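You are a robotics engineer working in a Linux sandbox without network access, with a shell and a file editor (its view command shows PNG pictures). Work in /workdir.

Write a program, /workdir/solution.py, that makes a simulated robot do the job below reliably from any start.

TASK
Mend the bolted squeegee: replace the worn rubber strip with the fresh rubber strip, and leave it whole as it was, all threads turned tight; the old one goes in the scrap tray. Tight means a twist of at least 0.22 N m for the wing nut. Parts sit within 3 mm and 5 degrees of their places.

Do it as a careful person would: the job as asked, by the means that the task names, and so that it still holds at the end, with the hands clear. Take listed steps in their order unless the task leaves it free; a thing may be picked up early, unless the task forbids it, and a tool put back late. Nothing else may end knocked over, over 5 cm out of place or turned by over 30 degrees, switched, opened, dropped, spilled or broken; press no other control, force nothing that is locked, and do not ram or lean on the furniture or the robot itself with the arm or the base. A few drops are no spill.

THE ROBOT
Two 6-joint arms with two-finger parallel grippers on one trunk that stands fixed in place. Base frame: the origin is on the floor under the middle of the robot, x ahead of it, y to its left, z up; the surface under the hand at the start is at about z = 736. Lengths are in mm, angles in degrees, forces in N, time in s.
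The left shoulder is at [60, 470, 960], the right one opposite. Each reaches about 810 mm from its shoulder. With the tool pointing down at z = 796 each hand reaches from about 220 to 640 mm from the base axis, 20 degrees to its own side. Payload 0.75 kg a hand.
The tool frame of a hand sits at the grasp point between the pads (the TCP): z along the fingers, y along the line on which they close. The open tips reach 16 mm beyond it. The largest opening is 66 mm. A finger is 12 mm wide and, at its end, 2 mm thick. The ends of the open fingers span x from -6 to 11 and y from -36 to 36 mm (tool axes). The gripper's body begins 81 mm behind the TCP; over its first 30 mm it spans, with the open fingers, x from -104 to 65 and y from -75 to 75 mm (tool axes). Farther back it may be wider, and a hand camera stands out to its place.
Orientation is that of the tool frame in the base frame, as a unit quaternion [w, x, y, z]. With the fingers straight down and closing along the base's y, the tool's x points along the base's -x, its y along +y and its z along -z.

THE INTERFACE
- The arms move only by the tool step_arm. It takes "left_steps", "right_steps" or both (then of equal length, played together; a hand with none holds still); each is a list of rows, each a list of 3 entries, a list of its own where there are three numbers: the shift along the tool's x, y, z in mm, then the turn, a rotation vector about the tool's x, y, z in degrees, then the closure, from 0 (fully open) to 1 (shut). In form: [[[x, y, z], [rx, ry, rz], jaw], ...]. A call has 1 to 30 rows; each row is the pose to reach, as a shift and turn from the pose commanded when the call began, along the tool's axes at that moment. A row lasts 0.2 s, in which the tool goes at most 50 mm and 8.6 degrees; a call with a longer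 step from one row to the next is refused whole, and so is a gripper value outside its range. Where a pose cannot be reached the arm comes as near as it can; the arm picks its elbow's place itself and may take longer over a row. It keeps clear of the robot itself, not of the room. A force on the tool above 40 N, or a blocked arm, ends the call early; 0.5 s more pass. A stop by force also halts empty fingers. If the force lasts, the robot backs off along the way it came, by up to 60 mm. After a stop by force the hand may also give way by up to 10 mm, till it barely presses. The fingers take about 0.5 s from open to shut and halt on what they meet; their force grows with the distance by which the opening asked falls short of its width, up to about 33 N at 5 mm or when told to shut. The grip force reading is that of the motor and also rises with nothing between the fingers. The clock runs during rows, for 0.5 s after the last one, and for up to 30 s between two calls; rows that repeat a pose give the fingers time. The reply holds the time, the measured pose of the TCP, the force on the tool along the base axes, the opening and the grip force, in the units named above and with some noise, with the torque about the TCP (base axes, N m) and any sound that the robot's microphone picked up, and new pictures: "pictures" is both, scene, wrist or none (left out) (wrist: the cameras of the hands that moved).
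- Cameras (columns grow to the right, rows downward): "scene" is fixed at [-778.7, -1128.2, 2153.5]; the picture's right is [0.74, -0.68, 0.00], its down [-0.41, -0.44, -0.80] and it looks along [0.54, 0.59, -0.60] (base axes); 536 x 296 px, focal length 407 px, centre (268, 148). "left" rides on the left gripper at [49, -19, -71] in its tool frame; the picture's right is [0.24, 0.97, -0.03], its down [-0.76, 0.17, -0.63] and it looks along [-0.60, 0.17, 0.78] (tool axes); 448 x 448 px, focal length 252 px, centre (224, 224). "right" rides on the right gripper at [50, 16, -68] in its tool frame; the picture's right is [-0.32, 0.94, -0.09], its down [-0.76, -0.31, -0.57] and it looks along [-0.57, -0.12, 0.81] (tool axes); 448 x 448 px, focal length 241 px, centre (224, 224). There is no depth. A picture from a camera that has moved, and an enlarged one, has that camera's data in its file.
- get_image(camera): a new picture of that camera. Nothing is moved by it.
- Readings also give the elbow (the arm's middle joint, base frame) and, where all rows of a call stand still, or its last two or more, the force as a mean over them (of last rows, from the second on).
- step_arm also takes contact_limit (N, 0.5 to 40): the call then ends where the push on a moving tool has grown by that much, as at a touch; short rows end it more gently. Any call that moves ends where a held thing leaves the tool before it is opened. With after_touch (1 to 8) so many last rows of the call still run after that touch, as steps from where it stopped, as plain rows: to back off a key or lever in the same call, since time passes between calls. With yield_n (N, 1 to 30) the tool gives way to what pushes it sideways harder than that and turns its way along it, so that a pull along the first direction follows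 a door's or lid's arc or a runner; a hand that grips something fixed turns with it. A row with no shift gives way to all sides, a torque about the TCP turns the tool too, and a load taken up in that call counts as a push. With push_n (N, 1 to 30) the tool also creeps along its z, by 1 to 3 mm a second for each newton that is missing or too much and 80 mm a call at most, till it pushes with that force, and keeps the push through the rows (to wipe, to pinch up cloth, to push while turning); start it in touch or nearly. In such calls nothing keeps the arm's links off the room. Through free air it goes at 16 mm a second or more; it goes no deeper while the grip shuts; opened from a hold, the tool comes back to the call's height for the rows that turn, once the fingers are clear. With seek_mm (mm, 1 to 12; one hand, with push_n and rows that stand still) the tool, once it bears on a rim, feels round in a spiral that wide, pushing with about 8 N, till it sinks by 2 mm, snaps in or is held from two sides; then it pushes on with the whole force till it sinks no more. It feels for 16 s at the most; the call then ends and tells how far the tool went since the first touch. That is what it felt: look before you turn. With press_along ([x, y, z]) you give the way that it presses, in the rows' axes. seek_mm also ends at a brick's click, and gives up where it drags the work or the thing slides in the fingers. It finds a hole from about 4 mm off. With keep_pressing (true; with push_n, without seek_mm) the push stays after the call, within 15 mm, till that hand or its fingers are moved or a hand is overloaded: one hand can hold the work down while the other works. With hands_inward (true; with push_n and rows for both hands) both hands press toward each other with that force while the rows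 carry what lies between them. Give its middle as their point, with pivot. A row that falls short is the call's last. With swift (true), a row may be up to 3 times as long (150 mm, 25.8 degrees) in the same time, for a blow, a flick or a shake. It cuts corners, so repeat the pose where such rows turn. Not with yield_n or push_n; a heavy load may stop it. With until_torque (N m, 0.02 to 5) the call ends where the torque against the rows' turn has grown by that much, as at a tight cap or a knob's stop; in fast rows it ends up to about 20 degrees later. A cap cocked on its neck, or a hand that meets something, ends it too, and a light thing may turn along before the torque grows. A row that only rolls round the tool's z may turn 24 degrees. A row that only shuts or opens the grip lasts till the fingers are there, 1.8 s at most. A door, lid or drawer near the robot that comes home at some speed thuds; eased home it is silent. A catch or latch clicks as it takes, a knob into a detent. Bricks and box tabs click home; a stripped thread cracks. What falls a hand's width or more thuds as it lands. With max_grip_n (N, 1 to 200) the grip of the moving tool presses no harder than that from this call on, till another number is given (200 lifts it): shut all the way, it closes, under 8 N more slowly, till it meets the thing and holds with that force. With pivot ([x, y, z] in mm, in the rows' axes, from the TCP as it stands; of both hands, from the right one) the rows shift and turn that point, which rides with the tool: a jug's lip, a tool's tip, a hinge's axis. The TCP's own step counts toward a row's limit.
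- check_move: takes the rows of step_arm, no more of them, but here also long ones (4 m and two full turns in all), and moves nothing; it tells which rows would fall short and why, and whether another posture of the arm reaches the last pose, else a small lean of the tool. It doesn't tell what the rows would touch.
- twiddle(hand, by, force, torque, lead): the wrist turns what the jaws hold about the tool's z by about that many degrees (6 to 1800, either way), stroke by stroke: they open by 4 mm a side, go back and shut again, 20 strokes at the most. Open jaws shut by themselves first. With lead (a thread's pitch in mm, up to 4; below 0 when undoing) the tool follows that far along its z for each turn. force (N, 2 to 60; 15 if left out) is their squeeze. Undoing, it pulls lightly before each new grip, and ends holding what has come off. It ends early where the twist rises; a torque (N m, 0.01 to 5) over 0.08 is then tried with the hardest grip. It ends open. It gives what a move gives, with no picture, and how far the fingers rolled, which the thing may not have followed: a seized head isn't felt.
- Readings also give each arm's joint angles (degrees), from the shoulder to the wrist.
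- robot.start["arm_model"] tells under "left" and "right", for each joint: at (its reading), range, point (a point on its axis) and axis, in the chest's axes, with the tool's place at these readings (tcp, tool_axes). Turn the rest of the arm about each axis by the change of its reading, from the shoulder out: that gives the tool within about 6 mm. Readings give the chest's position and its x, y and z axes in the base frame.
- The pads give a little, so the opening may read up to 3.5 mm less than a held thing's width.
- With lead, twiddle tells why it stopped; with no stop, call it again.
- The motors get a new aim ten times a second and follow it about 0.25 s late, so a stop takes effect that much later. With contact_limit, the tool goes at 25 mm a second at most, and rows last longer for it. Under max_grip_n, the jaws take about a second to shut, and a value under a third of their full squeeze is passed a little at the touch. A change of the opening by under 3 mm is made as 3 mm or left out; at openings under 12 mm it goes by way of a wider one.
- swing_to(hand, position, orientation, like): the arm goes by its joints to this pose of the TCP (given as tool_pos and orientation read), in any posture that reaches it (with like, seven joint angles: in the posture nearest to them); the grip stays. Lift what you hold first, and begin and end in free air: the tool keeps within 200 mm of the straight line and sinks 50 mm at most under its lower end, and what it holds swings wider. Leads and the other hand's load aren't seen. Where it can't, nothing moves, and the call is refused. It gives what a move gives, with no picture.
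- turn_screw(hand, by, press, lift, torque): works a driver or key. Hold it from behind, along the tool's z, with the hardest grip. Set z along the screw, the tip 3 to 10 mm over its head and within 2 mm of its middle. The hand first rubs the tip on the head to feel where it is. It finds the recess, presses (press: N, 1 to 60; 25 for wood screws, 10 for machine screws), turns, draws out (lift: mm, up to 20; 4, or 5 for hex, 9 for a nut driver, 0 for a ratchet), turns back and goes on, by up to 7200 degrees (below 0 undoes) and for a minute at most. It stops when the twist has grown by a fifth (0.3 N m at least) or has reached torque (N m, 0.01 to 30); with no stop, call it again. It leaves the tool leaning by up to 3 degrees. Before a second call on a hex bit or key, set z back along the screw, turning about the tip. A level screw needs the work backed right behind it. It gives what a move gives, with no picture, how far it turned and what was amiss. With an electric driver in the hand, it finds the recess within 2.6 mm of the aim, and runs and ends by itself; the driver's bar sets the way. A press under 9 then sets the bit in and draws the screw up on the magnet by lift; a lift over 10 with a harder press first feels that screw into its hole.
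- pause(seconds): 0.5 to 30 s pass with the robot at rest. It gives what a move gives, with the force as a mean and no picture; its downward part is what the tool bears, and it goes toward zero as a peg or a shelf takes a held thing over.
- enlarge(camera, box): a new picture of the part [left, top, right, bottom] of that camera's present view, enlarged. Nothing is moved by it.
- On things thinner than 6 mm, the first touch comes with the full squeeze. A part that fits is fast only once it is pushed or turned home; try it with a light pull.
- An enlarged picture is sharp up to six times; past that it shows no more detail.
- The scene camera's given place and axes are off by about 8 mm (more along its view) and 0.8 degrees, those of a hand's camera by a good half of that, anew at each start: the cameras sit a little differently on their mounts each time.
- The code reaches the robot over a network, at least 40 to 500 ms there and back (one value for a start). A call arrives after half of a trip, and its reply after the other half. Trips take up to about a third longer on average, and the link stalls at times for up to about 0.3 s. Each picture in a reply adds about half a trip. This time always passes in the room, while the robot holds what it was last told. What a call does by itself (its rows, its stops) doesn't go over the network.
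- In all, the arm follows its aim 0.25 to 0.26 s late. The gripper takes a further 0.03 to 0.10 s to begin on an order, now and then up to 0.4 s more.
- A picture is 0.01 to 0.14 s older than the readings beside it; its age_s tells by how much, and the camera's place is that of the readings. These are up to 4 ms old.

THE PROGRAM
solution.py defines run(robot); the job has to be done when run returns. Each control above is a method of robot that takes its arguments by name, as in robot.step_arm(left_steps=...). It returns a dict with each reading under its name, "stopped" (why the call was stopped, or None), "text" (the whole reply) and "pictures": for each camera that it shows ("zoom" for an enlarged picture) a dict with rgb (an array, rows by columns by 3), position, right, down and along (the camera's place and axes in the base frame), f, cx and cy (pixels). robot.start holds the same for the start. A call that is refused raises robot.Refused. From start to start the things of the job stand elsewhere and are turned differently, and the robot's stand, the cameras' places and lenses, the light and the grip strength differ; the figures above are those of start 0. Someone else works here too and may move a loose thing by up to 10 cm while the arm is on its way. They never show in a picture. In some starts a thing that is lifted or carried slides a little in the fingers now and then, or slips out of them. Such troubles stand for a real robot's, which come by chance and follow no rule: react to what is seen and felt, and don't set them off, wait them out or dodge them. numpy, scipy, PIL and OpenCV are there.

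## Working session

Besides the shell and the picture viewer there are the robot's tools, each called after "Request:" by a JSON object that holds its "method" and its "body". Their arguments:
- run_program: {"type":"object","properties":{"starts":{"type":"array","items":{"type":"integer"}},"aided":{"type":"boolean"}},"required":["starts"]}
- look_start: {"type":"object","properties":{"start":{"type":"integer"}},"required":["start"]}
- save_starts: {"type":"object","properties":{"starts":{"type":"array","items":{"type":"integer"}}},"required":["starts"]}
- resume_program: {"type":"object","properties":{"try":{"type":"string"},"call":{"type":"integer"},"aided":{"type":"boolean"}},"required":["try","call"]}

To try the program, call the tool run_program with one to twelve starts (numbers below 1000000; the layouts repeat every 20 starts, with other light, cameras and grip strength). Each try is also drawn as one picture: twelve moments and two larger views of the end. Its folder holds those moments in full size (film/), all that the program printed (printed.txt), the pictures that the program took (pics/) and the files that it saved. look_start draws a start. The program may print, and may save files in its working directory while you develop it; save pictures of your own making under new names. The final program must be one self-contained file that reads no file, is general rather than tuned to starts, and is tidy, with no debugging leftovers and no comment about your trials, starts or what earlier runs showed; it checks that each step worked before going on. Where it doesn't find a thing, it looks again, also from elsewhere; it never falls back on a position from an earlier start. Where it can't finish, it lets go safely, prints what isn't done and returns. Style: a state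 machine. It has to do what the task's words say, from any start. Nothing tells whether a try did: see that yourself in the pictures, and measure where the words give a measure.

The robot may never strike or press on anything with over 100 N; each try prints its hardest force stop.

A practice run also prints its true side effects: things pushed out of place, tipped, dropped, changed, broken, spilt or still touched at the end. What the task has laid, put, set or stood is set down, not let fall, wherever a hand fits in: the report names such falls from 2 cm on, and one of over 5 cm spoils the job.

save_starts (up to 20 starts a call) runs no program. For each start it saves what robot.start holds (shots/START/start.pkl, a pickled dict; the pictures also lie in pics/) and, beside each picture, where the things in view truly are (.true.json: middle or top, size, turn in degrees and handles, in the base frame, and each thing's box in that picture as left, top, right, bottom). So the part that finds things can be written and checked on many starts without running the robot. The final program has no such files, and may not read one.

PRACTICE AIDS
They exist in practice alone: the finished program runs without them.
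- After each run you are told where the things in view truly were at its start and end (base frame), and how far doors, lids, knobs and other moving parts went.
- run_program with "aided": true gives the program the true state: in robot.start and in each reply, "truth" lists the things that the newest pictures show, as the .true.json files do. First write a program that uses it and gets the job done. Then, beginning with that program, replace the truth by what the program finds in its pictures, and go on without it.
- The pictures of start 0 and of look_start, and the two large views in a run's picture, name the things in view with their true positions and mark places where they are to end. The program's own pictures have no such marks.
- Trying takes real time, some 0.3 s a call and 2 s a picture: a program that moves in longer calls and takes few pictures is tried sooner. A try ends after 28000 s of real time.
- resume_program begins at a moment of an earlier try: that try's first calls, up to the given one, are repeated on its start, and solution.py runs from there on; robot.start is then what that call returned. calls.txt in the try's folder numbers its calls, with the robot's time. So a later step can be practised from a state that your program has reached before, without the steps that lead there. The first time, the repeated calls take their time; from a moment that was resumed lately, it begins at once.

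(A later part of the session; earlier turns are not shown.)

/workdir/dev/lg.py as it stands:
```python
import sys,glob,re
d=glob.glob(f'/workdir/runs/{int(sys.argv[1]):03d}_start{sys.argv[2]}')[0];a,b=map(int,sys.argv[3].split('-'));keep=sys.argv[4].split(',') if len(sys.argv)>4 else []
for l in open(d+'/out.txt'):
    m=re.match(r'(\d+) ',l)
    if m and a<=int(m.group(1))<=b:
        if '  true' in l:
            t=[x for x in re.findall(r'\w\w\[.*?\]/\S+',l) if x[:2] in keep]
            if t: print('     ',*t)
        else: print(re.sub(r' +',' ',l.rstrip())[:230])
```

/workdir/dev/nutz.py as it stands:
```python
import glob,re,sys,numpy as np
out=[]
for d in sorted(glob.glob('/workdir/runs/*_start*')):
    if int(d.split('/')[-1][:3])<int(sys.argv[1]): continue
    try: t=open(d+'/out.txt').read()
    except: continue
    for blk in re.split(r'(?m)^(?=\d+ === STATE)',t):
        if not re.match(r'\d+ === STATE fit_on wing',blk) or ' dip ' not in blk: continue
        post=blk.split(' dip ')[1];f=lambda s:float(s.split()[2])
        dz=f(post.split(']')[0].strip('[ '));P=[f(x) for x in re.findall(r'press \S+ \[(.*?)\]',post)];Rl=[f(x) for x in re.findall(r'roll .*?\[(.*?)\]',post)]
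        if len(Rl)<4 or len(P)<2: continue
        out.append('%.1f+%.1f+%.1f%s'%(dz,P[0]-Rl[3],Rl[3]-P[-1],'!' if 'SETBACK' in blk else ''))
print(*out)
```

```bash
cd /workdir; python3 dev/lg.py 56 128 42-60 wi | cut -c1-150; echo; python3 dev/lg.py 56 121 873-890 wi | cut -c1-150; echo;  python3 dev/lg.py 56 103 809-814 wi | cut -c1-150; echo; python3 dev/lg.py 56 127 562-590 cl,wi | cut -c1-170
```

```text
42 r move [ 300. -422.9 984.5] err [ 0. -0.8 1.5 0.1 -0.1 -0.2] q5 11
43 l move [403.5 389. 834.5] err [-1. -0.1 0.7 -0. 0. 0.1] q5 -67
44 l move [415.3 349.4 974.5] err [-0.8 -0.2 1.1 -0.1 0.2 0.3] q5 19
      wi[419, 106, 775]/-159/0 wi[383, 50, 774]/129/0 wi[347, -5, 775]/134/0
45 SEE parts board 0.90 [502.5 343.7 733.7] h -4.6 d [-0.5 1.4 0.2 0.4 0. 0. ]
45 SEE parts board 0.90 [502.6 343.7 733.7] h -4.6 d [ 0. -0. 0. 0. 0. -0.]
45 === STATE unscrew wing nut
47 l move [356.3 -3.1 834.5] err [-0. -0.2 -0.2 0.1 -0.1 -0.1] q5 -150
48 l move [356.3 -3.1 816. ] err [ 0.4 -0.6 0.7 0.1 -0.1 -0.1] q5 -150
      wi[419, 106, 775]/-159/0 wi[383, 50, 774]/129/0 wi[347, -5, 775]/134/0
49 SEE squeegee 0.90 [392.2 50.9 734.1] h -33.0 d [-0.1 -1.6 -0.3 -0. 0.1 -0.1]
49 SEE wing nut 0.59 [355.9 -4.6 761.6] h -110.1 d [-0.3 0. -0.1 -0. 0. 2.9] loc [ -0.3 -66.4 27.4]
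50 l move [355.9 -4.6 805.6] err [-0.6 -0.7 0.1 -0. 0.1 -0.2] q5 -150
51 l move [355.9 -4.6 785.6] err [-0. -1.3 0.1 -0.1 0. -0. ] q5 -150
      wi[419, 106, 775]/-159/0 wi[383, 50, 774]/129/0 wi[347, -5, 775]/134/0
52 SEE squeegee 0.88 [391.6 51.2 734. ] h -33.0 d [-0.3 0.2 -0.2 -0. 0.2 0. ]
52 SEE wing nut 0.62 [355.1 -4.2 761.6] h -96.1 d [-0.5 0.2 0.1 -0. -0. -6. ] loc [ -0.5 -66.3 27.5]
53 l settle 1 [-0. 0.6 0.3 0.3 -0.3 0.2]
54 l settle 1 [-0.2 -0.2 0.2 -0.1 -0.2 0. ]
55 roll -115 q5 -36 [354.2 -3.5 785.4] 44.0
56 l grip 0 11.8
56 !!! SETBACK unscrew the fingers shut on 12 mm, not on 32 mm
56 === STATE recover wing nut
58 r grip 66 66.1
59 r move [ 300. -422.9 984.5] err [-0.1 0.2 0.6 0.1 0.1 -0. ] q5 11

      wi[585, 405, 753]/85/0 wi[580, 323, 753]/85/0 wi[575, 238, 753]/86/0
873 SEE squeegee 0.79 [396.6 67.7 724.5] h -37.0 d [-0.1 0.7 0.6 0.5 0.5 -0.7]
873 === STATE pick wing nut
874 l move [351.2 2.6 823.2] err [-0.9 2. -1.1 0.3 0.1 -0. ] q5 -69
875 l move [579.2 326.3 823.2] err [ 0.3 -1.4 0.2 -0.3 0.2 -0.1] q5 11
876 l move [579.2 326.3 789.6] err [ 2. -0.7 0.6 -0. -0.2 -0.2] q5 11
      wi[585, 405, 753]/85/0 wi[525, 361, 753]/85/0 wi[575, 238, 753]/86/0
877 SEE wing nut 0.00 FAIL [579.2 326.3 734.7] h 96.1 d [ 0. -0. 0. 0. 0. 0.3]
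878 SEE wing nut 0.00 FAIL [579.2 326.3 734.7] h 95.1 d [ 0. 0. 0. -0. 0. -0.7]
878 !!! SETBACK pick the wing nut is not where it was
878 === STATE recover wing nut
880 r grip 58 57.2
881 r move [ 300. -422.9 973.2] err [-0.1 0.4 -0.1 0. 0.1 0.1] q5 14
883 l grip 58 58.9
884 l move [577.6 326.9 823.2] err [-1. -0.1 -1.9 0.1 0.2 0. ] q5 11
885 l move [480. 326.3 843.2] err [-0. -0. 0.5 -0. 0. 0.1] q5 14
      wi[585, 405, 753]/85/0 wi[525, 361, 753]/85/0 wi[575, 238, 753]/86/0
886 SEE wing nut 0.87 [522.2 361.9 742.4] h -6.5 d [ 0.2 0.1 -3.3 -2.5 -1.1 3.4]
886 SEE wing nut 0.87 [522.2 361.9 742. ] h 173.7 d [ 0. -0. -0.4 -0.2 -0.2 0.2]
887 l move [522.2 361.9 817. ] err [-0.1 -0.8 0. 0. -0.2 0. ] q5 12
      wi[585, 405, 753]/85/0 wi[525, 361, 753]/85/0 wi[575, 238, 753]/86/0
888 SEE wing nut 0.71 [522. 363. 741.8] h 175.9 d [-0.3 1.1 -0.3 -0. -0.1 2.2]
888 === STATE pick wing nut
889 l move [522. 363. 796.7] err [ 0.6 -0.4 1.4 -0.2 -0.3 0.1] q5 8
      wi[585, 405, 753]/85/0 wi[525, 361, 753]/85/0 wi[575, 238, 753]/86/0
890 SEE wing nut 0.61 [521.7 363.8 741.3] h 173.0 d [-0.3 0.8 -0.5 -0. -0.1 -2.9]

809 l move [339.7 134.4 833.3] err [-1.1 -0.5 1.4 -0. -0.1 0.1] q5 31
810 l move [521.1 508.3 833.3] err [1.2 2.2 0.2 0.1 0.2 0.2] q5 -2
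811 l move [521.1 508.3 797.5] err [ 0.7 0.7 -0.2 -0.1 0.1 0.1] q5 -2
      wi[494, 446, 756]/-83/2 wi[343, 133, 772]/12/0 wi[531, 357, 756]/92/0
812 SEE wing nut 0.00 FAIL [521.1 508.2 743.5] h 100.6 d [ 0. -0.1 -0. 0. 0. -0.6]
813 SEE wing nut 0.00 FAIL [521.2 508.3 743.5] h 101.4 d [ 0.1 0. 0. -0. 0. 0.3]
813 !!! SETBACK pick the wing nut is not where it was
813 === STATE recover wing nut

562 l move [276.5 115.8 811.4] err [ 0.2 -1. 1.4 -0. -0.1 0. ] q5 -45
      cl[282, 120, 800]/-101/0 wi[551, 508, 768]/-92/0 wi[549, 425, 768]/88/0
563 SEE squeegee 0.75 [313.3 113.3 741.7] h -10.0 d [-0.1 0.6 0.4 0. -0. 0.2]
      cl[282, 120, 800]/-101/0 wi[551, 508, 768]/-92/0 wi[549, 425, 768]/88/0
564 SEE clamp bar 0.81 [277.3 121.2 791.7] h -10.4 d [ 0.2 -0.1 0.1 0.2 0.5 -0. ] loc [ 4.5 0.1 18.4]
564 === STATE park clamp bar
565 l move [276.3 116.8 840.8] err [-0.5 0.2 1.7 -0.4 -0.1 -0. ] q5 -45
567 !!! SETBACK park stopped in row 6 (left hand): the held thing left the tool; the commanded pose is now the measured one
567 === STATE recover clamp bar
569 r grip 66 66.1
570 r move [ 300. -423. 990.8] err [ 1.6 -0.3 1.3 0.2 -0.2 -0.1] q5 9
572 l grip 58 58.3
573 l move [338.9 230.3 852.5] err [ 0. 0. 0. 0. -0. -0.] q5 -60
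574 l move [339.9 234.4 980.8] err [ 0.2 0.5 1.4 -0.2 0.1 -0.1] q5 30
      cl[303, 207, 769]/-105/167 wi[551, 508, 768]/-92/0 wi[549, 425, 768]/88/0 wi[545, 340, 768]/-91/0
575 SEE clamp bar 0.87 [297.5 208.7 757.5] h 165.3 d [ 1. -2.1 -5.9 1.6 1.4 -4.7]
575 SEE clamp bar 0.87 [297.7 209. 758.1] h -14.7 d [ 0.1 0.3 0.6 0. 0.1 -0. ]
576 l move [297.7 209. 833.1] err [ 1.3 0.6 -1. -0.1 -0.3 0.1] q5 44
      cl[303, 207, 769]/-105/167 wi[551, 508, 768]/-92/0 wi[549, 425, 768]/88/0 wi[545, 340, 768]/-91/0
577 SEE clamp bar 0.59 [296. 208.5 760. ] h -14.9 d [-1.7 -0.5 1.9 -0.1 -0. -0.2]
577 === STATE pick clamp bar
578 l move [294.8 204.2 808.9] err [ 0.9 -0.7 1.3 -0.2 -0.2 0.3] q5 -60
      cl[303, 207, 769]/-105/167 wi[551, 508, 768]/-92/0 wi[549, 425, 768]/88/0
579 SEE clamp bar 0.88 [297.3 208.6 761.4] h -14.8 d [ 1.3 0.1 1.4 0.1 -0.1 0.1]
580 l move [296.1 204.3 800.3] err [ 0.4 0.7 -0.6 0.1 0.3 -0. ] q5 -59
581 l move [296.1 204.3 780.3] err [-0.1 0.6 -0.8 -0.2 0. 0. ] q5 -59
      cl[304, 207, 770]/-105/171 wi[551, 508, 768]/-92/0 wi[549, 425, 768]/88/0
582 SEE clamp bar 0.88 [298.1 209. 762.6] h -14.9 d [ 0.8 0.4 1.2 0. -0. -0. ]
584 l settle 2 [ 0.3 0.5 0.3 -0.2 0. 0.1]
585 l grip 0 25.5
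586 l move [297.2 203.9 806.8] err [-0.1 -0.5 1.3 -0.2 -0. -0. ] q5 -60
      cl[304, 207, 792]/-105/170 wi[551, 508, 768]/-92/0 wi[549, 425, 768]/88/0
587 SEE clamp bar 0.83 [298.5 209.3 784.5] h -14.6 d [ 0.3 -0.3 -1.8 0.8 0.1 0.3] loc [ 4.9 -0.1 21. ]
587 === STATE park clamp bar
588 l move [297.2 204.4 840.8] err [ 0.4 -1.1 0.9 -0. 0.1 -0.1] q5 -60
589 l move [470.5 458.9 880.1] err [ 0.4 -0.9 0.6 0.1 0.1 0. ] q5 -94
      cl[476, 461, 867]/-92/170 wi[551, 508, 768]/-92/0 wi[549, 425, 768]/88/0
590 SEE parts board 0.80 [469.3 427.7 739.7] h -1.5 d [-0.2 -1.2 -0.3 0.2 0. -0.1]
```

Request:
{"method": "run_program", "body": {"starts": [122,111,129,130,131,132,133,135,136,138,139,145], "aided": true}}

```text
start 122: the program ran to its end; ended at 2287 s after 1328 calls; force stops 0; side effects: none; picture: runs/058_start122/film.png
truly, at the start (base frame, mm): bolted squeegee middle [437.0, 70.0, 758.0], turned -97.0 degrees; fresh rubber strip middle [394.0, 345.0, 760.0], turned -94.0 degrees; clamp bar middle [406.0, 74.0, 763.0], turned -97.0 degrees; wing nut middle [416.0, 144.0, 778.0], turned 90.0 degrees; wing nut middle [407.0, 74.0, 778.0], turned 153.0 degrees; wing nut middle [398.0, 4.0, 778.0], turned 94.0 degrees; worn rubber strip middle [394.0, 76.0, 754.0], turned -97.0 degrees; scrap top [429.0, -253.0, 741.0], turned -100.0 degrees; scrap tray middle [429.0, -253.0, 752.0], turned -100.0 degrees; squeegee parts board middle [500.0, 338.0, 747.0], turned -94.0 degrees
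truly, at the end (base frame, mm): bolted squeegee middle [404.0, 99.0, 758.0], turned -96.0 degrees; fresh rubber strip middle [362.0, 103.0, 754.0], turned -96.0 degrees; clamp bar middle [374.0, 103.0, 763.0], turned -96.0 degrees; wing nut middle [382.0, 173.0, 777.0], turned -140.0 degrees; wing nut middle [374.0, 102.0, 777.0], turned -132.0 degrees; wing nut middle [367.0, 32.0, 777.0], turned 42.0 degrees; worn rubber strip middle [425.0, -254.0, 746.0], turned 79.0 degrees; scrap top [427.0, -253.0, 741.0], turned -100.0 degrees; scrap tray middle [427.0, -253.0, 752.0], turned -100.0 degrees; squeegee parts board middle [500.0, 338.0, 747.0], turned -94.0 degrees
Done: the fresh strip is clamped, the wing nuts are tight an

start 111: the program ran to its end; ended at 2321 s after 1343 calls; force stops 0; side effects: none; picture: runs/058_start111/film.png
truly, at the start (base frame, mm): bolted squeegee middle [408.0, 100.0, 765.0], turned -69.0 degrees; fresh rubber strip middle [421.0, 407.0, 767.0], turned -92.0 degrees; clamp bar middle [381.0, 90.0, 770.0], turned -69.0 degrees; wing nut middle [357.0, 151.0, 783.0], turned -69.0 degrees; wing nut middle [381.0, 90.0, 784.0], turned -157.0 degrees; wing nut middle [405.0, 28.0, 783.0], turned -69.0 degrees; worn rubber strip middle [371.0, 85.0, 762.0], turned -69.0 degrees; scrap top [505.0, -180.0, 750.0], turned -86.0 degrees; squeegee parts board middle [521.0, 403.0, 756.0], turned -92.0 degrees; scrap tray middle [505.0, -180.0, 761.0], turned -86.0 degrees; leaflet middle [797.0, 127.0, 879.0], turned -93.0 degrees
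truly, at the end (base frame, mm): 
753 fit_on: clamp bar does not go onto the studs; 961 tighten: wing nut is not yet tight; Done: the fresh strip is clamped, the wing nuts are tight an

start 129: the program ran to its end; ended at 2150 s after 1299 calls; force stops 0; side effects: none; picture: runs/058_start129/film.png
truly, at the start (base frame, mm): bolted squeegee middle [362.0, 126.0, 760.0], turned -86.0 degrees; fresh rubber strip middle [278.0, 435.0, 762.0], turned -84.0 degrees; clamp bar middle [333.0, 124.0, 765.0], turned -86.0 degrees; wing nut middle [328.0, 193.0, 779.0], turned -86.0 degrees; wing nut middle [333.0, 124.0, 782.0], turned -27.0 degrees; wing nut middle [337.0, 55.0, 781.0], turned -28.0 degrees; worn rubber strip middle [321.0, 123.0, 757.0], turned -86.0 degrees; scrap top [464.0, -153.0, 744.0], turned -80.0 degrees; squeegee parts board middle [381.0, 446.0, 750.0], turned -84.0 degrees; scrap tray middle [464.0, -153.0, 754.0], turned -80.0 degrees; leaflet middle [691.0, 219.0, 873.0], turned -85.0 degrees
truly, at the end (base frame, mm): bolted squeegee middle [349.0, 132.0, 760.0], turned -86.0 degrees; fresh rubber strip middle [307.0, 129.0, 757.0], turned -85.0 degrees; clamp bar middle [319.0, 130.0, 765.0], turned -86.0 degrees; wing nut middle [314.0, 199.0, 779.0], turned 157.0 degrees; wing nut middle [320.0, 130.0, 779.0], turned -11.0 degrees; wing nut middle [325.0, 61.0, 779.0], turned 158.0 degrees; worn rubber strip middle [467.0, -155.0, 749.0], turned 100.0 degrees; scrap top [468.0, -152.0, 744.0], turned -80.0 degrees; squeegee parts board middle [381.0, 446.0, 750.0], turned -84.0 degrees; scrap tray middle [468.0, -152.0, 754.0], turned -80.0 degrees
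756 fit_on: wing nut does not go onto the studs; Done: the fresh strip is clamped, the wing nuts are tight an

start 130: the program ran to its end; ended at 1829 s after 1330 calls; force stops 0; side effects: none; picture: runs/058_start130/film.png
truly, at the start (base frame, mm): bolted squeegee middle [394.0, 103.0, 756.0], turned -117.0 degrees; fresh rubber strip middle [319.0, 376.0, 758.0], turned -83.0 degrees; clamp bar middle [366.0, 117.0, 761.0], turned -117.0 degrees; wing nut middle [399.0, 181.0, 778.0], turned 6.0 degrees; wing nut middle [366.0, 117.0, 776.0], turned -117.0 degrees; wing nut middle [333.0, 53.0, 776.0], turned -117.0 degrees; worn rubber strip middle [355.0, 123.0, 753.0], turned -117.0 degrees; scrap top [456.0, -145.0, 739.0], turned -58.0 degrees; scrap tray middle [456.0, -145.0, 750.0], turned -58.0 degrees; squeegee parts board middle [426.0, 389.0, 746.0], turned -83.0 degrees; leaflet middle [743.0, 180.0, 868.0], turned -85.0 degrees
truly, at the end (base frame, mm): bolted squeegee middle [391.0, 107.0, 756.0], turned -116.0 degrees; fresh rubber strip middle [352.0, 126.0, 753.0], turned -116.0 degrees; clamp bar middle [364.0, 121.0, 761.0], turned -116.0 degrees; wing nut middle [396.0, 186.0, 776.0], turned 50.0 degrees; wing nut middle [363.0, 121.0, 776.0], turned 81.0 degrees; wing nut middle [331.0, 57.0, 776.0], turned 93.0 degrees; worn rubber strip middle [454.0, -146.0, 744.0], turned 122.0 degrees; scrap top [457.0, -144.0, 739.0], turned -58.0 degrees; squeegee parts board middle [426.0, 389.0, 746.0], turned -83.0 degrees; scrap tray middle [457.0, -144.0, 750.0], turned -58.0 degrees
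952 fit_on: wing nut does not go onto the studs; Done: the fresh strip is clamped, the wing nuts are tight an

start 131: the program ran to its end; ended at 1803 s after 1331 calls; force stops 0; side effects: none; picture: runs/058_start131/film.png
truly, at the start (base frame, mm): bolted squeegee middle [408.0, 100.0, 765.0], turned -69.0 degrees; fresh rubber strip middle [421.0, 407.0, 767.0], turned -92.0 degrees; clamp bar middle [381.0, 90.0, 770.0], turned -69.0 degrees; wing nut middle [357.0, 151.0, 783.0], turned -69.0 degrees; wing nut middle [381.0, 90.0, 784.0], turned -157.0 degrees; wing nut middle [405.0, 28.0, 783.0], turned -69.0 degrees; worn rubber strip middle [371.0, 85.0, 762.0], turned -69.0 degrees; scrap top [505.0, -180.0, 750.0], turned -86.0 degrees; scrap tray middle [505.0, -180.0, 761.0], turned -86.0 degrees; squeegee parts board middle [521.0, 403.0, 756.0], turned -92.0 degrees
truly, at the end (base frame, mm): bolted squeegee middle [394.0, 110.0, 765.0], turned -80.0 degrees; fresh rubber strip middle [355.0, 102.0, 762.0], turned -80.0 degrees; clamp bar middle [367.0, 104.0, 770.0], turned -80.0 degrees; wing nut middle [355.0, 170.0, 783.0], turned -24.0 degrees; wing nut middle [366.0, 105.0, 783.0], turned 9.0 degrees; wing nut middle [377.0, 40.0, 783.0], turned -134.0 degrees; worn rubber strip middle [507.0, -181.0, 754.0], turned 94.0 degrees; scrap top [510.0, -178.0, 750.0], turned -86.0 degrees; squeegee parts board middle [521.0, 403.0, 756.0], turned -92.0 degrees; scrap tray middle [510.0, -178.0, 761.0], turned -86.0 degrees
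949 tighten: wing nut is not yet tight; Done: the fresh strip is clamped, the wing nuts are tight an

start 132: the program ran to its end; ended at 1980 s after 1248 calls; force stops 1, the hardest at 40 N; side effects: none; picture: runs/058_start132/film.png
truly, at the start (base frame, mm): bolted squeegee middle [429.0, 164.0, 754.0], turned -89.0 degrees; fresh rubber strip middle [392.0, 488.0, 756.0], turned -92.0 degrees; clamp bar middle [398.0, 163.0, 760.0], turned -89.0 degrees; wing nut middle [397.0, 236.0, 777.0], turned -123.0 degrees; wing nut middle [398.0, 163.0, 776.0], turned 33.0 degrees; wing nut middle [399.0, 90.0, 775.0], turned -89.0 degrees; worn rubber strip middle [386.0, 163.0, 751.0], turned -89.0 degrees; scrap top [460.0, -130.0, 738.0], turned -99.0 degrees; scrap tray middle [460.0, -130.0, 748.0], turned -99.0 degrees; squeegee parts board middle [501.0, 484.0, 744.0], turned -92.0 degrees
truly, at the end (base frame, mm): bolted squeegee middle [413.0, 173.0, 754.0], turned -92.0 degrees; fresh rubber strip middle [369.0, 174.0, 751.0], turned -92.0 degrees; clamp bar middle [382.0, 174.0, 760.0], turned -92.0 degrees; wing nut middle [384.0, 246.0, 775.0], turned -170.0 degrees; wing nut middle [382.0, 174.0, 775.0], turned -156.0 degrees; wing nut middle [379.0, 101.0, 775.0], turned 173.0 degrees; worn rubber strip middle [457.0, -130.0, 742.0], turned 80.0 degrees; squeegee parts board middle [501.0, 484.0, 744.0], turned -92.0 degrees; scrap tray middle [460.0, -130.0, 748.0], turned -99.0 degrees
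744 screw_on: ped in row 2 (left hand): the force ; 865 tighten: wing nut is not yet tight; Done: the fresh strip is clamped, the wing nuts are tight an

start 133: the program ran to its end; ended at 1666 s after 1144 calls; force stops 0; side effects: none; picture: runs/058_start133/film.png
truly, at the start (base frame, mm): bolted squeegee middle [456.0, 86.0, 760.0], turned -68.0 degrees; fresh rubber strip middle [415.0, 407.0, 762.0], turned -86.0 degrees; clamp bar middle [427.0, 74.0, 765.0], turned -68.0 degrees; wing nut middle [400.0, 142.0, 781.0], turned -72.0 degrees; wing nut middle [427.0, 74.0, 781.0], turned 22.0 degrees; wing nut middle [454.0, 7.0, 781.0], turned -145.0 degrees; worn rubber strip middle [415.0, 70.0, 757.0], turned -68.0 degrees; scrap top [528.0, -178.0, 743.0], turned -95.0 degrees; scrap tray middle [528.0, -178.0, 754.0], turned -95.0 degrees; squeegee parts board middle [524.0, 413.0, 750.0], turned -86.0 degrees
truly, at the end (base frame, mm): bolted squeegee middle [417.0, 130.0, 760.0], turned -71.0 degrees; fresh rubber strip middle [376.0, 116.0, 756.0], turned -71.0 degrees; clamp bar middle [388.0, 120.0, 765.0], turned -71.0 degrees; wing nut middle [364.0, 188.0, 780.0], turned -164.0 degrees; wing nut middle [388.0, 120.0, 780.0], turned 164.0 degrees; wing nut middle [412.0, 51.0, 780.0], turned -162.0 degrees; worn rubber strip middle [527.0, -170.0, 748.0], turned 85.0 degrees; scrap top [528.0, -178.0, 743.0], turned -95.0 degrees; squeegee parts board middle [524.0, 413.0, 750.0], turned -86.0 degrees; scrap tray middle [528.0, -178.0, 754.0], turned -95.0 degrees
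768 screw_on: wing nut is not where it was; Done: the fresh strip is clamped, the wing nuts are tight an

start 135: the program ran to its end; ended at 2752 s after 1520 calls; force stops 0; side effects: none; picture: runs/058_start135/film.png
truly, at the start (base frame, mm): bolted squeegee middle [388.0, 157.0, 768.0], turned -82.0 degrees; fresh rubber strip middle [336.0, 448.0, 770.0], turned -86.0 degrees; clamp bar middle [360.0, 153.0, 773.0], turned -82.0 degrees; wing nut middle [351.0, 219.0, 788.0], turned 71.0 degrees; wing nut middle [360.0, 153.0, 788.0], turned -75.0 degrees; wing nut middle [369.0, 88.0, 787.0], turned 87.0 degrees; worn rubber strip middle [349.0, 152.0, 765.0], turned -82.0 degrees; scrap top [519.0, -139.0, 753.0], turned -83.0 degrees; squeegee parts board middle [435.0, 455.0, 759.0], turned -86.0 degrees; scrap tray middle [519.0, -139.0, 764.0], turned -83.0 degrees; leaflet middle [739.0, 237.0, 882.0], turned -82.0 degrees
truly, at the end (base frame, mm): bolted squeegee middle [388.0, 158.0, 768.0], turned -84.0 degrees; fresh rubber strip middle [347.0, 154.0, 765.0], turned -84.0 degrees; clamp bar middle [359.0, 155.0, 773.0], turned -83.0 degrees; wing nut middle [352.0, 221.0, 787.0], turned -3.0 degrees; wing nut middle [359.0, 155.0, 787.0], turned 148.0 degrees; wing nut middle [366.0, 89.0, 787.0], turned -8.0 degrees; worn rubber strip middle [521.0, -140.0, 758.0], turned 97.0 degrees; squeegee parts board middle [435.0, 455.0, 759.0], turned -86.0 degrees; scrap tray middle [521.0, -136.0, 764.0], turned -83.0 degrees
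47 survey_tray: views of the right camera do not agr; 740 fit_on: wing nut does not go onto the studs; 777 fit_on: wing nut does not go onto the studs; 989 screw_on: wing nut is not where it was; 1035 pick_tipped: wing nut is not where it was; 1074 fit_on: wing nut has turned in the fingers; 1128 fit_on: wing nut does not go onto the studs; Done: the fresh strip is clamped, the wing nuts are tight an

start 136: the program ran to its end; ended at 1716 s after 1257 calls; force stops 0; side effects: none; picture: runs/058_start136/film.png
truly, at the start (base frame, mm): bolted squeegee middle [346.0, 265.0, 767.0], turned -66.0 degrees; fresh rubber strip middle [322.0, 541.0, 770.0], turned -85.0 degrees; clamp bar middle [317.0, 252.0, 773.0], turned -65.0 degrees; worn rubber strip middle [305.0, 246.0, 764.0], turned -65.0 degrees; scrap top [445.0, -63.0, 750.0], turned -68.0 degrees; scrap tray middle [445.0, -63.0, 760.0], turned -68.0 degrees; squeegee parts board middle [434.0, 551.0, 757.0], turned -85.0 degrees; leaflet middle [746.0, 303.0, 879.0], turned -85.0 degrees
truly, at the end (base frame, mm): bolted squeegee middle [339.0, 267.0, 767.0], turned -69.0 degrees; fresh rubber strip middle [297.0, 251.0, 764.0], turned -69.0 degrees; clamp bar middle [309.0, 255.0, 773.0], turned -69.0 degrees; wing nut middle [282.0, 325.0, 788.0], turned -112.0 degrees; wing nut middle [309.0, 255.0, 788.0], turned 81.0 degrees; wing nut middle [336.0, 185.0, 788.0], turned 70.0 degrees; worn rubber strip middle [444.0, -67.0, 755.0], turned 112.0 degrees; scrap top [443.0, -64.0, 750.0], turned -67.0 degrees; squeegee parts board middle [434.0, 551.0, 757.0], turned -85.0 degrees
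34 survey: views of the left camera do not agre; Done: the fresh strip is clamped, the wing nuts are tight an

start 138: the program ran to its end; ended at 2246 s after 1343 calls; force stops 0; side effects: none; picture: runs/058_start138/film.png
truly, at the start (base frame, mm): bolted squeegee middle [442.0, 109.0, 764.0], turned -115.0 degrees; fresh rubber strip middle [384.0, 415.0, 766.0], turned -88.0 degrees; clamp bar middle [414.0, 122.0, 769.0], turned -115.0 degrees; wing nut middle [444.0, 186.0, 783.0], turned -115.0 degrees; wing nut middle [414.0, 122.0, 783.0], turned -115.0 degrees; wing nut middle [384.0, 59.0, 784.0], turned 108.0 degrees; worn rubber strip middle [403.0, 128.0, 760.0], turned -115.0 degrees; scrap top [469.0, -169.0, 748.0], turned -94.0 degrees; squeegee parts board middle [490.0, 419.0, 754.0], turned -88.0 degrees; scrap tray middle [469.0, -169.0, 759.0], turned -94.0 degrees
truly, at the end (base frame, mm): bolted squeegee middle [441.0, 111.0, 764.0], turned -117.0 degrees; fresh rubber strip middle [403.0, 129.0, 760.0], turned -117.0 degrees; clamp bar middle [414.0, 125.0, 769.0], turned -117.0 degrees; wing nut middle [445.0, 187.0, 783.0], turned -165.0 degrees; wing nut middle [414.0, 124.0, 783.0], turned -169.0 degrees; wing nut middle [382.0, 61.0, 783.0], turned 180.0 degrees; worn rubber strip middle [466.0, -167.0, 752.0], turned 85.0 degrees; squeegee parts board middle [490.0, 419.0, 754.0], turned -88.0 degrees; scrap tray middle [469.0, -169.0, 759.0], turned -94.0 degrees
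Done: the fresh strip is clamped, the wing nuts are tight an

start 139: the program ran to its end; ended at 2171 s after 1270 calls; force stops 0; side effects: none; picture: runs/058_start139/film.png
truly, at the start (base frame, mm): bolted squeegee middle [400.0, 274.0, 762.0], turned -117.0 degrees; fresh rubber strip middle [345.0, 548.0, 764.0], turned -99.0 degrees; clamp bar middle [371.0, 288.0, 767.0], turned -117.0 degrees; wing nut middle [405.0, 355.0, 784.0], turned 30.0 degrees; wing nut middle [371.0, 288.0, 783.0], turned -117.0 degrees; wing nut middle [338.0, 222.0, 783.0], turned -117.0 degrees; worn rubber strip middle [360.0, 294.0, 758.0], turned -117.0 degrees; scrap top [463.0, -79.0, 745.0], turned -108.0 degrees; scrap tray middle [463.0, -79.0, 755.0], turned -108.0 degrees; squeegee parts board middle [456.0, 531.0, 751.0], turned -99.0 degrees
truly, at the end (base frame, mm): bolted squeegee middle [383.0, 279.0, 762.0], turned -118.0 degrees; fresh rubber strip middle [343.0, 300.0, 758.0], turned -118.0 degrees; clamp bar middle [354.0, 294.0, 767.0], turned -118.0 degrees; wing nut middle [390.0, 360.0, 783.0], turned -17.0 degrees; wing nut middle [354.0, 294.0, 783.0], turned -131.0 degrees; wing nut middle [319.0, 228.0, 783.0], turned -137.0 degrees; worn rubber strip middle [467.0, -77.0, 749.0], turned 72.0 degrees; scrap top [467.0, -79.0, 745.0], turned -107.0 degrees; squeegee parts board middle [456.0, 531.0, 751.0], turned -99.0 degrees
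717 fit_on: fresh strip binds on the studs; Done: the fresh strip is clamped, the wing nuts are tight an

start 145: the program ran to its end; ended at 1755 s after 1133 calls; force stops 0; side effects: none; picture: runs/058_start145/film.png
truly, at the start (base frame, mm): bolted squeegee middle [380.0, 206.0, 770.0], turned -73.0 degrees; fresh rubber strip middle [293.0, 453.0, 772.0], turned -85.0 degrees; clamp bar middle [352.0, 198.0, 775.0], turned -73.0 degrees; wing nut middle [332.0, 264.0, 789.0], turned -73.0 degrees; wing nut middle [352.0, 198.0, 790.0], turned 51.0 degrees; wing nut middle [372.0, 132.0, 790.0], turned -31.0 degrees; worn rubber strip middle [341.0, 194.0, 766.0], turned -73.0 degrees; scrap top [415.0, -68.0, 754.0], turned -83.0 degrees; scrap tray middle [415.0, -68.0, 764.0], turned -83.0 degrees; squeegee parts board middle [396.0, 462.0, 760.0], turned -85.0 degrees; leaflet middle [708.0, 237.0, 883.0], turned -87.0 degrees
truly, at the end (base frame, mm): bolted squeegee middle [378.0, 207.0, 770.0], turned -76.0 degrees; fresh rubber strip middle [337.0, 197.0, 766.0], turned -76.0 degrees; clamp bar middle [349.0, 200.0, 775.0], turned -76.0 degrees; wing nut middle [332.0, 266.0, 789.0], turned -177.0 degrees; wing nut middle [349.0, 200.0, 789.0], turned -13.0 degrees; wing nut middle [367.0, 133.0, 789.0], turned -137.0 degrees; worn rubber strip middle [414.0, -67.0, 758.0], turned 96.0 degrees; scrap top [419.0, -67.0, 754.0], turned -83.0 degrees; squeegee parts board middle [396.0, 462.0, 760.0], turned -85.0 degrees; scrap tray middle [419.0, -67.0, 764.0], turned -83.0 degrees
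921 tighten: wing nut is not yet tight; Done: the fresh strip is clamped, the wing nuts are tight an
```

```bash
cd /workdir; python3 dev/nutz.py 58; python3 dev/lg.py 58 135 715-741 wi | cut -c1-150; echo;  python3 dev/lg.py 58 135 955-990 wi | cut -c1-150
```

```text
0.6+0.1+0.5 1.3+0.0+4.3 2.5+0.0+1.1 2.0+0.9+0.3 0.9+0.3+1.2 0.7+3.6+1.3 3.3+0.2+1.0 3.4+0.0+1.0 2.3+0.1+0.8 0.4+0.0+1.8 2.4+0.1+4.7 3.2+0.0+1.2 0.9+4.1+0.7 1.6+0.1+4.9 1.5+0.1+0.9 4.8+0.0+0.1 2.6+0.1+0.8 3.0+0.1+0.8 3.0+0.0+0.8 3.2+0.1+1.2 4.1+1.2+0.4 3.8+0.0+1.8 1.6+0.8+-0.2 2.1+0.1+1.4 2.5+0.2+1.2 1.6+1.8+0.4 2.9+0.0+1.7 0.7+0.8+1.4 2.3+0.1+0.4 3.1+0.0+0.7 3.3+1.0+0.6 1.1+3.3+1.0 3.3+0.0+0.6 3.6+0.0+1.3 3.7+0.1+1.8 3.6+0.0+0.9 1.7+1.0+0.5
      wi[493, 536, 770]/-86/0 wi[368, 165, 808]/-46/1 wi[507, 383, 770]/92/0
715 SEE wing nut 0.64 FAIL [371.8 166.4 796. ] h -137.4 d [-0.2 -0. -0. -0.4 0.5 0.1] loc [ 0. 0.2 23. ]
715 SEE wing nut 0.67 [371.8 166.6 795.6] h -137.1 d [-0.2 0.2 -0.4 -0.4 1.2 0.4] loc [ 0. 0.5 23.4]
      wi[493, 536, 770]/-86/0 wi[368, 165, 808]/-46/1 wi[507, 383, 770]/92/0
716 SEE squeegee 0.93 [363.8 158.3 749. ] h 7.9 d [-0.8 -1.1 0.3 -0.3 0.5 -0.1]
718 l move [364.5 157.5 820.2] err [-0.3 -0.3 0.3 0.2 -0.1 -0.1] q5 89
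722 l settle 4 [-0.2 -0.4 -0.5 0.4 -0.3 0.1]
      wi[493, 536, 770]/-86/0 wi[361, 156, 808]/-47/1 wi[507, 383, 770]/92/0
723 SEE wing nut 0.67 FAIL [364.4 158.2 795.4] h -137.5 d [ 0. -0. -0. -0.1 -0.1 0.3] loc [ 0. 0.5 23.4]
723 SEE wing nut 0.69 [364.4 157.9 795.6] h -137.8 d [ 0. -0.3 0.2 -0.8 -0.5 -0.1] loc [ 0.2 0.2 23.1]
723 SEE squeegee 0.84 [364.1 158.3 748.1] h 7.9 d [ 0.2 0. -0.8 -0. 0.2 0. ]
724 l settle 1 [ 0. -0.1 -0.1 0.1 0.2 0.1]
      wi[493, 536, 770]/-86/0 wi[361, 156, 802]/-47/2 wi[507, 383, 770]/92/0
725 SEE wing nut 0.66 FAIL [364.6 158.2 790.1] h -137.8 d [-0. 0.1 -0. 0.1 -0.2 -0.1] loc [ 0.2 0.2 23.1]
725 SEE wing nut 0.62 [364.7 158.3 790.1] h -137.3 d [ 0. 0.1 0. 0.6 -0.3 0.4] loc [ 0.1 0.3 23.1]
725 SEE squeegee 0.86 [364.2 158.2 748.2] h 7.9 d [ 0.1 -0.1 0.1 -0.1 0.1 0.1]
729 l settle 4 [ 0.3 -0. 0.1 -0.1 0.6 -0. ]
730 dip [ 0.4 0.4 0.8 -0.3 0.2 -0.2]
731 press 4.0 [364.8 157.1 808.2]
732 roll 2 q5 87 [364.7 157.1 808.2] 31.0
733 roll -4 q5 90 [364.8 157.1 808.2] 31.0
734 roll 4 q5 87 [364.6 157. 808.1] 31.0
735 roll -2 q5 88 [364.6 156.9 808.1] 31.0
      wi[493, 536, 770]/-86/0 wi[361, 155, 797]/-47/2 wi[507, 383, 770]/92/0
736 SEE wing nut 0.81 [364.4 157.5 785. ] h -137.0 d [ 0.2 0.1 0. -0. -0.2 0.5] loc [-0. 0.2 23.1]
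736 SEE squeegee 0.85 [364.3 158.4 747.9] h 7.8 d [ 0.1 0.2 -0.3 -0.1 0.1 -0.1]
737 l move [364.6 156.9 818.8] err [-0.2 -0.2 -0.4 0. 0.1 -0.1] q5 89
      wi[493, 536, 770]/-86/0 wi[361, 156, 808]/-47/2 wi[507, 383, 770]/92/0
738 SEE squeegee 0.84 [364. 158.2 747.9] h 8.0 d [-0.2 -0.2 -0. -0. 0.1 0.2]
739 l move [391.5 181.4 819.6] err [ 0.3 0.5 1.1 0.1 -0. 0. ] q5 84
      wi[493, 536, 770]/-86/0 wi[387, 179, 808]/-47/2 wi[507, 383, 770]/92/0
740 SEE squeegee 0.95 [363.7 158.7 748.7] h 7.9 d [-0.3 0.4 0.8 -0. 0.4 -0.1]
740 !!! SETBACK fit_on the wing nut does not go onto the studs
740 === STATE recover wing nut

955 l settle 4 [ 0.3 -0.5 0.1 -0.1 -0. -0.1]
956 l grip 0 31.0
957 l move [495.7 538.6 806.3] err [-0.9 -0.4 0.5 -0. 0.1 0.1] q5 -5
      wi[494, 537, 794]/-86/0 wi[354, 159, 787]/146/0 wi[507, 383, 770]/92/0
958 SEE wing nut 0.88 [496.7 539.4 781.5] h -176.5 d [-0.4 0.3 -0.1 -0.2 0.4 -0.2] loc [-0. 0.4 24.4]
958 === STATE fit_on wing nut
959 l move [496.6 539. 848. ] err [ 0.2 -0.1 0.1 -0. -0. 0.1] q5 -5
960 l move [361.4 227.5 848. ] err [-0.7 1.2 0.8 0.1 0.2 -0.1] q5 44
961 l move [361.4 227.5 820.9] err [ 1.1 -0.5 1.6 -0.1 -0.1 -0.1] q5 44
      wi[357, 226, 807]/-85/0 wi[354, 159, 787]/146/0 wi[507, 383, 770]/92/0
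962 SEE wing nut 0.73 [360.3 228.6 795. ] h -175.3 d [-0.1 -0.1 -0. 0.1 -0.2 -0.1] loc [ 0.1 0.4 24.4]
      wi[357, 226, 807]/-85/0 wi[354, 159, 787]/146/0 wi[507, 383, 770]/92/0
963 SEE squeegee 0.95 [356.7 160.8 748.9] h 5.0 d [-0.7 -0.3 0.3 -0.3 0.1 -0.1]
965 l move [351.3 226.4 821.2] err [-0.3 0.5 1.1 -0.2 -0.2 0. ] q5 45
      wi[348, 224, 808]/-85/0 wi[354, 159, 787]/146/0 wi[507, 383, 770]/92/0
966 SEE wing nut 0.78 [351.5 226.5 795.8] h -174.6 d [ 0.1 0.1 0.1 -0.4 0.5 0.8] loc [-0. 0.5 24.3]
966 SEE squeegee 0.96 [356.8 160.9 748.5] h 4.9 d [ 0.2 0.1 -0.4 -0.3 0.1 -0.1]
971 l settle 5 [ 0.1 -0.2 0.5 0.4 0. 0.1]
      wi[347, 225, 802]/-86/1 wi[354, 159, 787]/146/0 wi[507, 383, 770]/92/0
972 SEE wing nut 0.75 [351.3 226.9 789.9] h -175.1 d [-0.1 0. 0. 0.1 0.2 0.4] loc [ 0.1 0.5 24.3]
972 SEE squeegee 0.94 [356.9 160.9 748.5] h 4.9 d [ 0. 0.1 0. -0.3 0. -0. ]
974 l settle 2 [ 0.1 -0.2 -0. 0.5 0.2 0.2]
975 dip [ 1. -0.2 1.6 0.2 -0.5 -0.2]
976 press 4.0 [350.4 226.5 809. ]
977 roll 2 q5 42 [350.5 226.6 809. ] 31.0
978 roll -4 q5 46 [350.5 226.3 808.9] 31.0
979 roll 4 q5 43 [350.6 226.2 808.9] 31.0
980 roll -2 q5 44 [349.7 225.9 808.2] 31.0
      wi[346, 224, 797]/-86/5 wi[354, 159, 787]/146/0 wi[507, 383, 770]/92/0
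981 SEE wing nut 0.71 FAIL [350.2 226.4 784. ] h -175.4 d [ 0.4 -0.1 0.1 -0. -0.5 0.1] loc [ 0.1 0.5 24.3]
981 SEE wing nut 0.76 [350.8 226.5 784. ] h -176.2 d [ 1. 0.1 0.1 0.3 -3.5 -0.7] loc [-0.9 0.5 24.3]
981 SEE squeegee 0.95 [356.9 160.8 748.4] h 4.6 d [ 0. -0.1 -0.1 -0.2 -0. -0.3]
982 roll 175 q5 -130 [352.6 229.8 808.5] 31.0
983 press 0 [352.5 229.6 808.4]
984 l grip 44 44.2
985 l move [353.4 229.3 848.5] err [-0.4 -0.1 0.4 0.1 0.3 -0.1] q5 -130
985 === STATE screw_on wing nut
987 l move [351.6 227. 834.3] err [ 1.2 -0.6 1.7 0. -0.1 0.2] q5 44
      wi[351, 231, 792]/114/42 wi[354, 159, 787]/146/0 wi[507, 383, 770]/92/0
988 SEE squeegee 0.91 [356.4 160.3 748.8] h 4.9 d [-0.5 -0.5 0.4 -0.2 0.1 0.3]
988 SEE wing nut 0.21 FAIL [351.8 226.6 781. ] h 23.9 d [ 1. 0.1 0.4 -0. 0. -0.9] loc [ 0. 66.3 32.1]
989 SEE squeegee 0.90 [356.5 160.1 748.6] h 4.8 d [ 0.1 -0.1 -0.2 -0.2 0.1 -0.1]
989 SEE wing nut 0.25 FAIL [351.8 226.3 780.8] h 23.0 d [ 0.9 -0. 0.3 -0. 0. -1.8] loc [ 0. 66.3 32.1]
989 !!! SETBACK screw_on the wing nut is not where it was
989 === STATE recover wing nut
```

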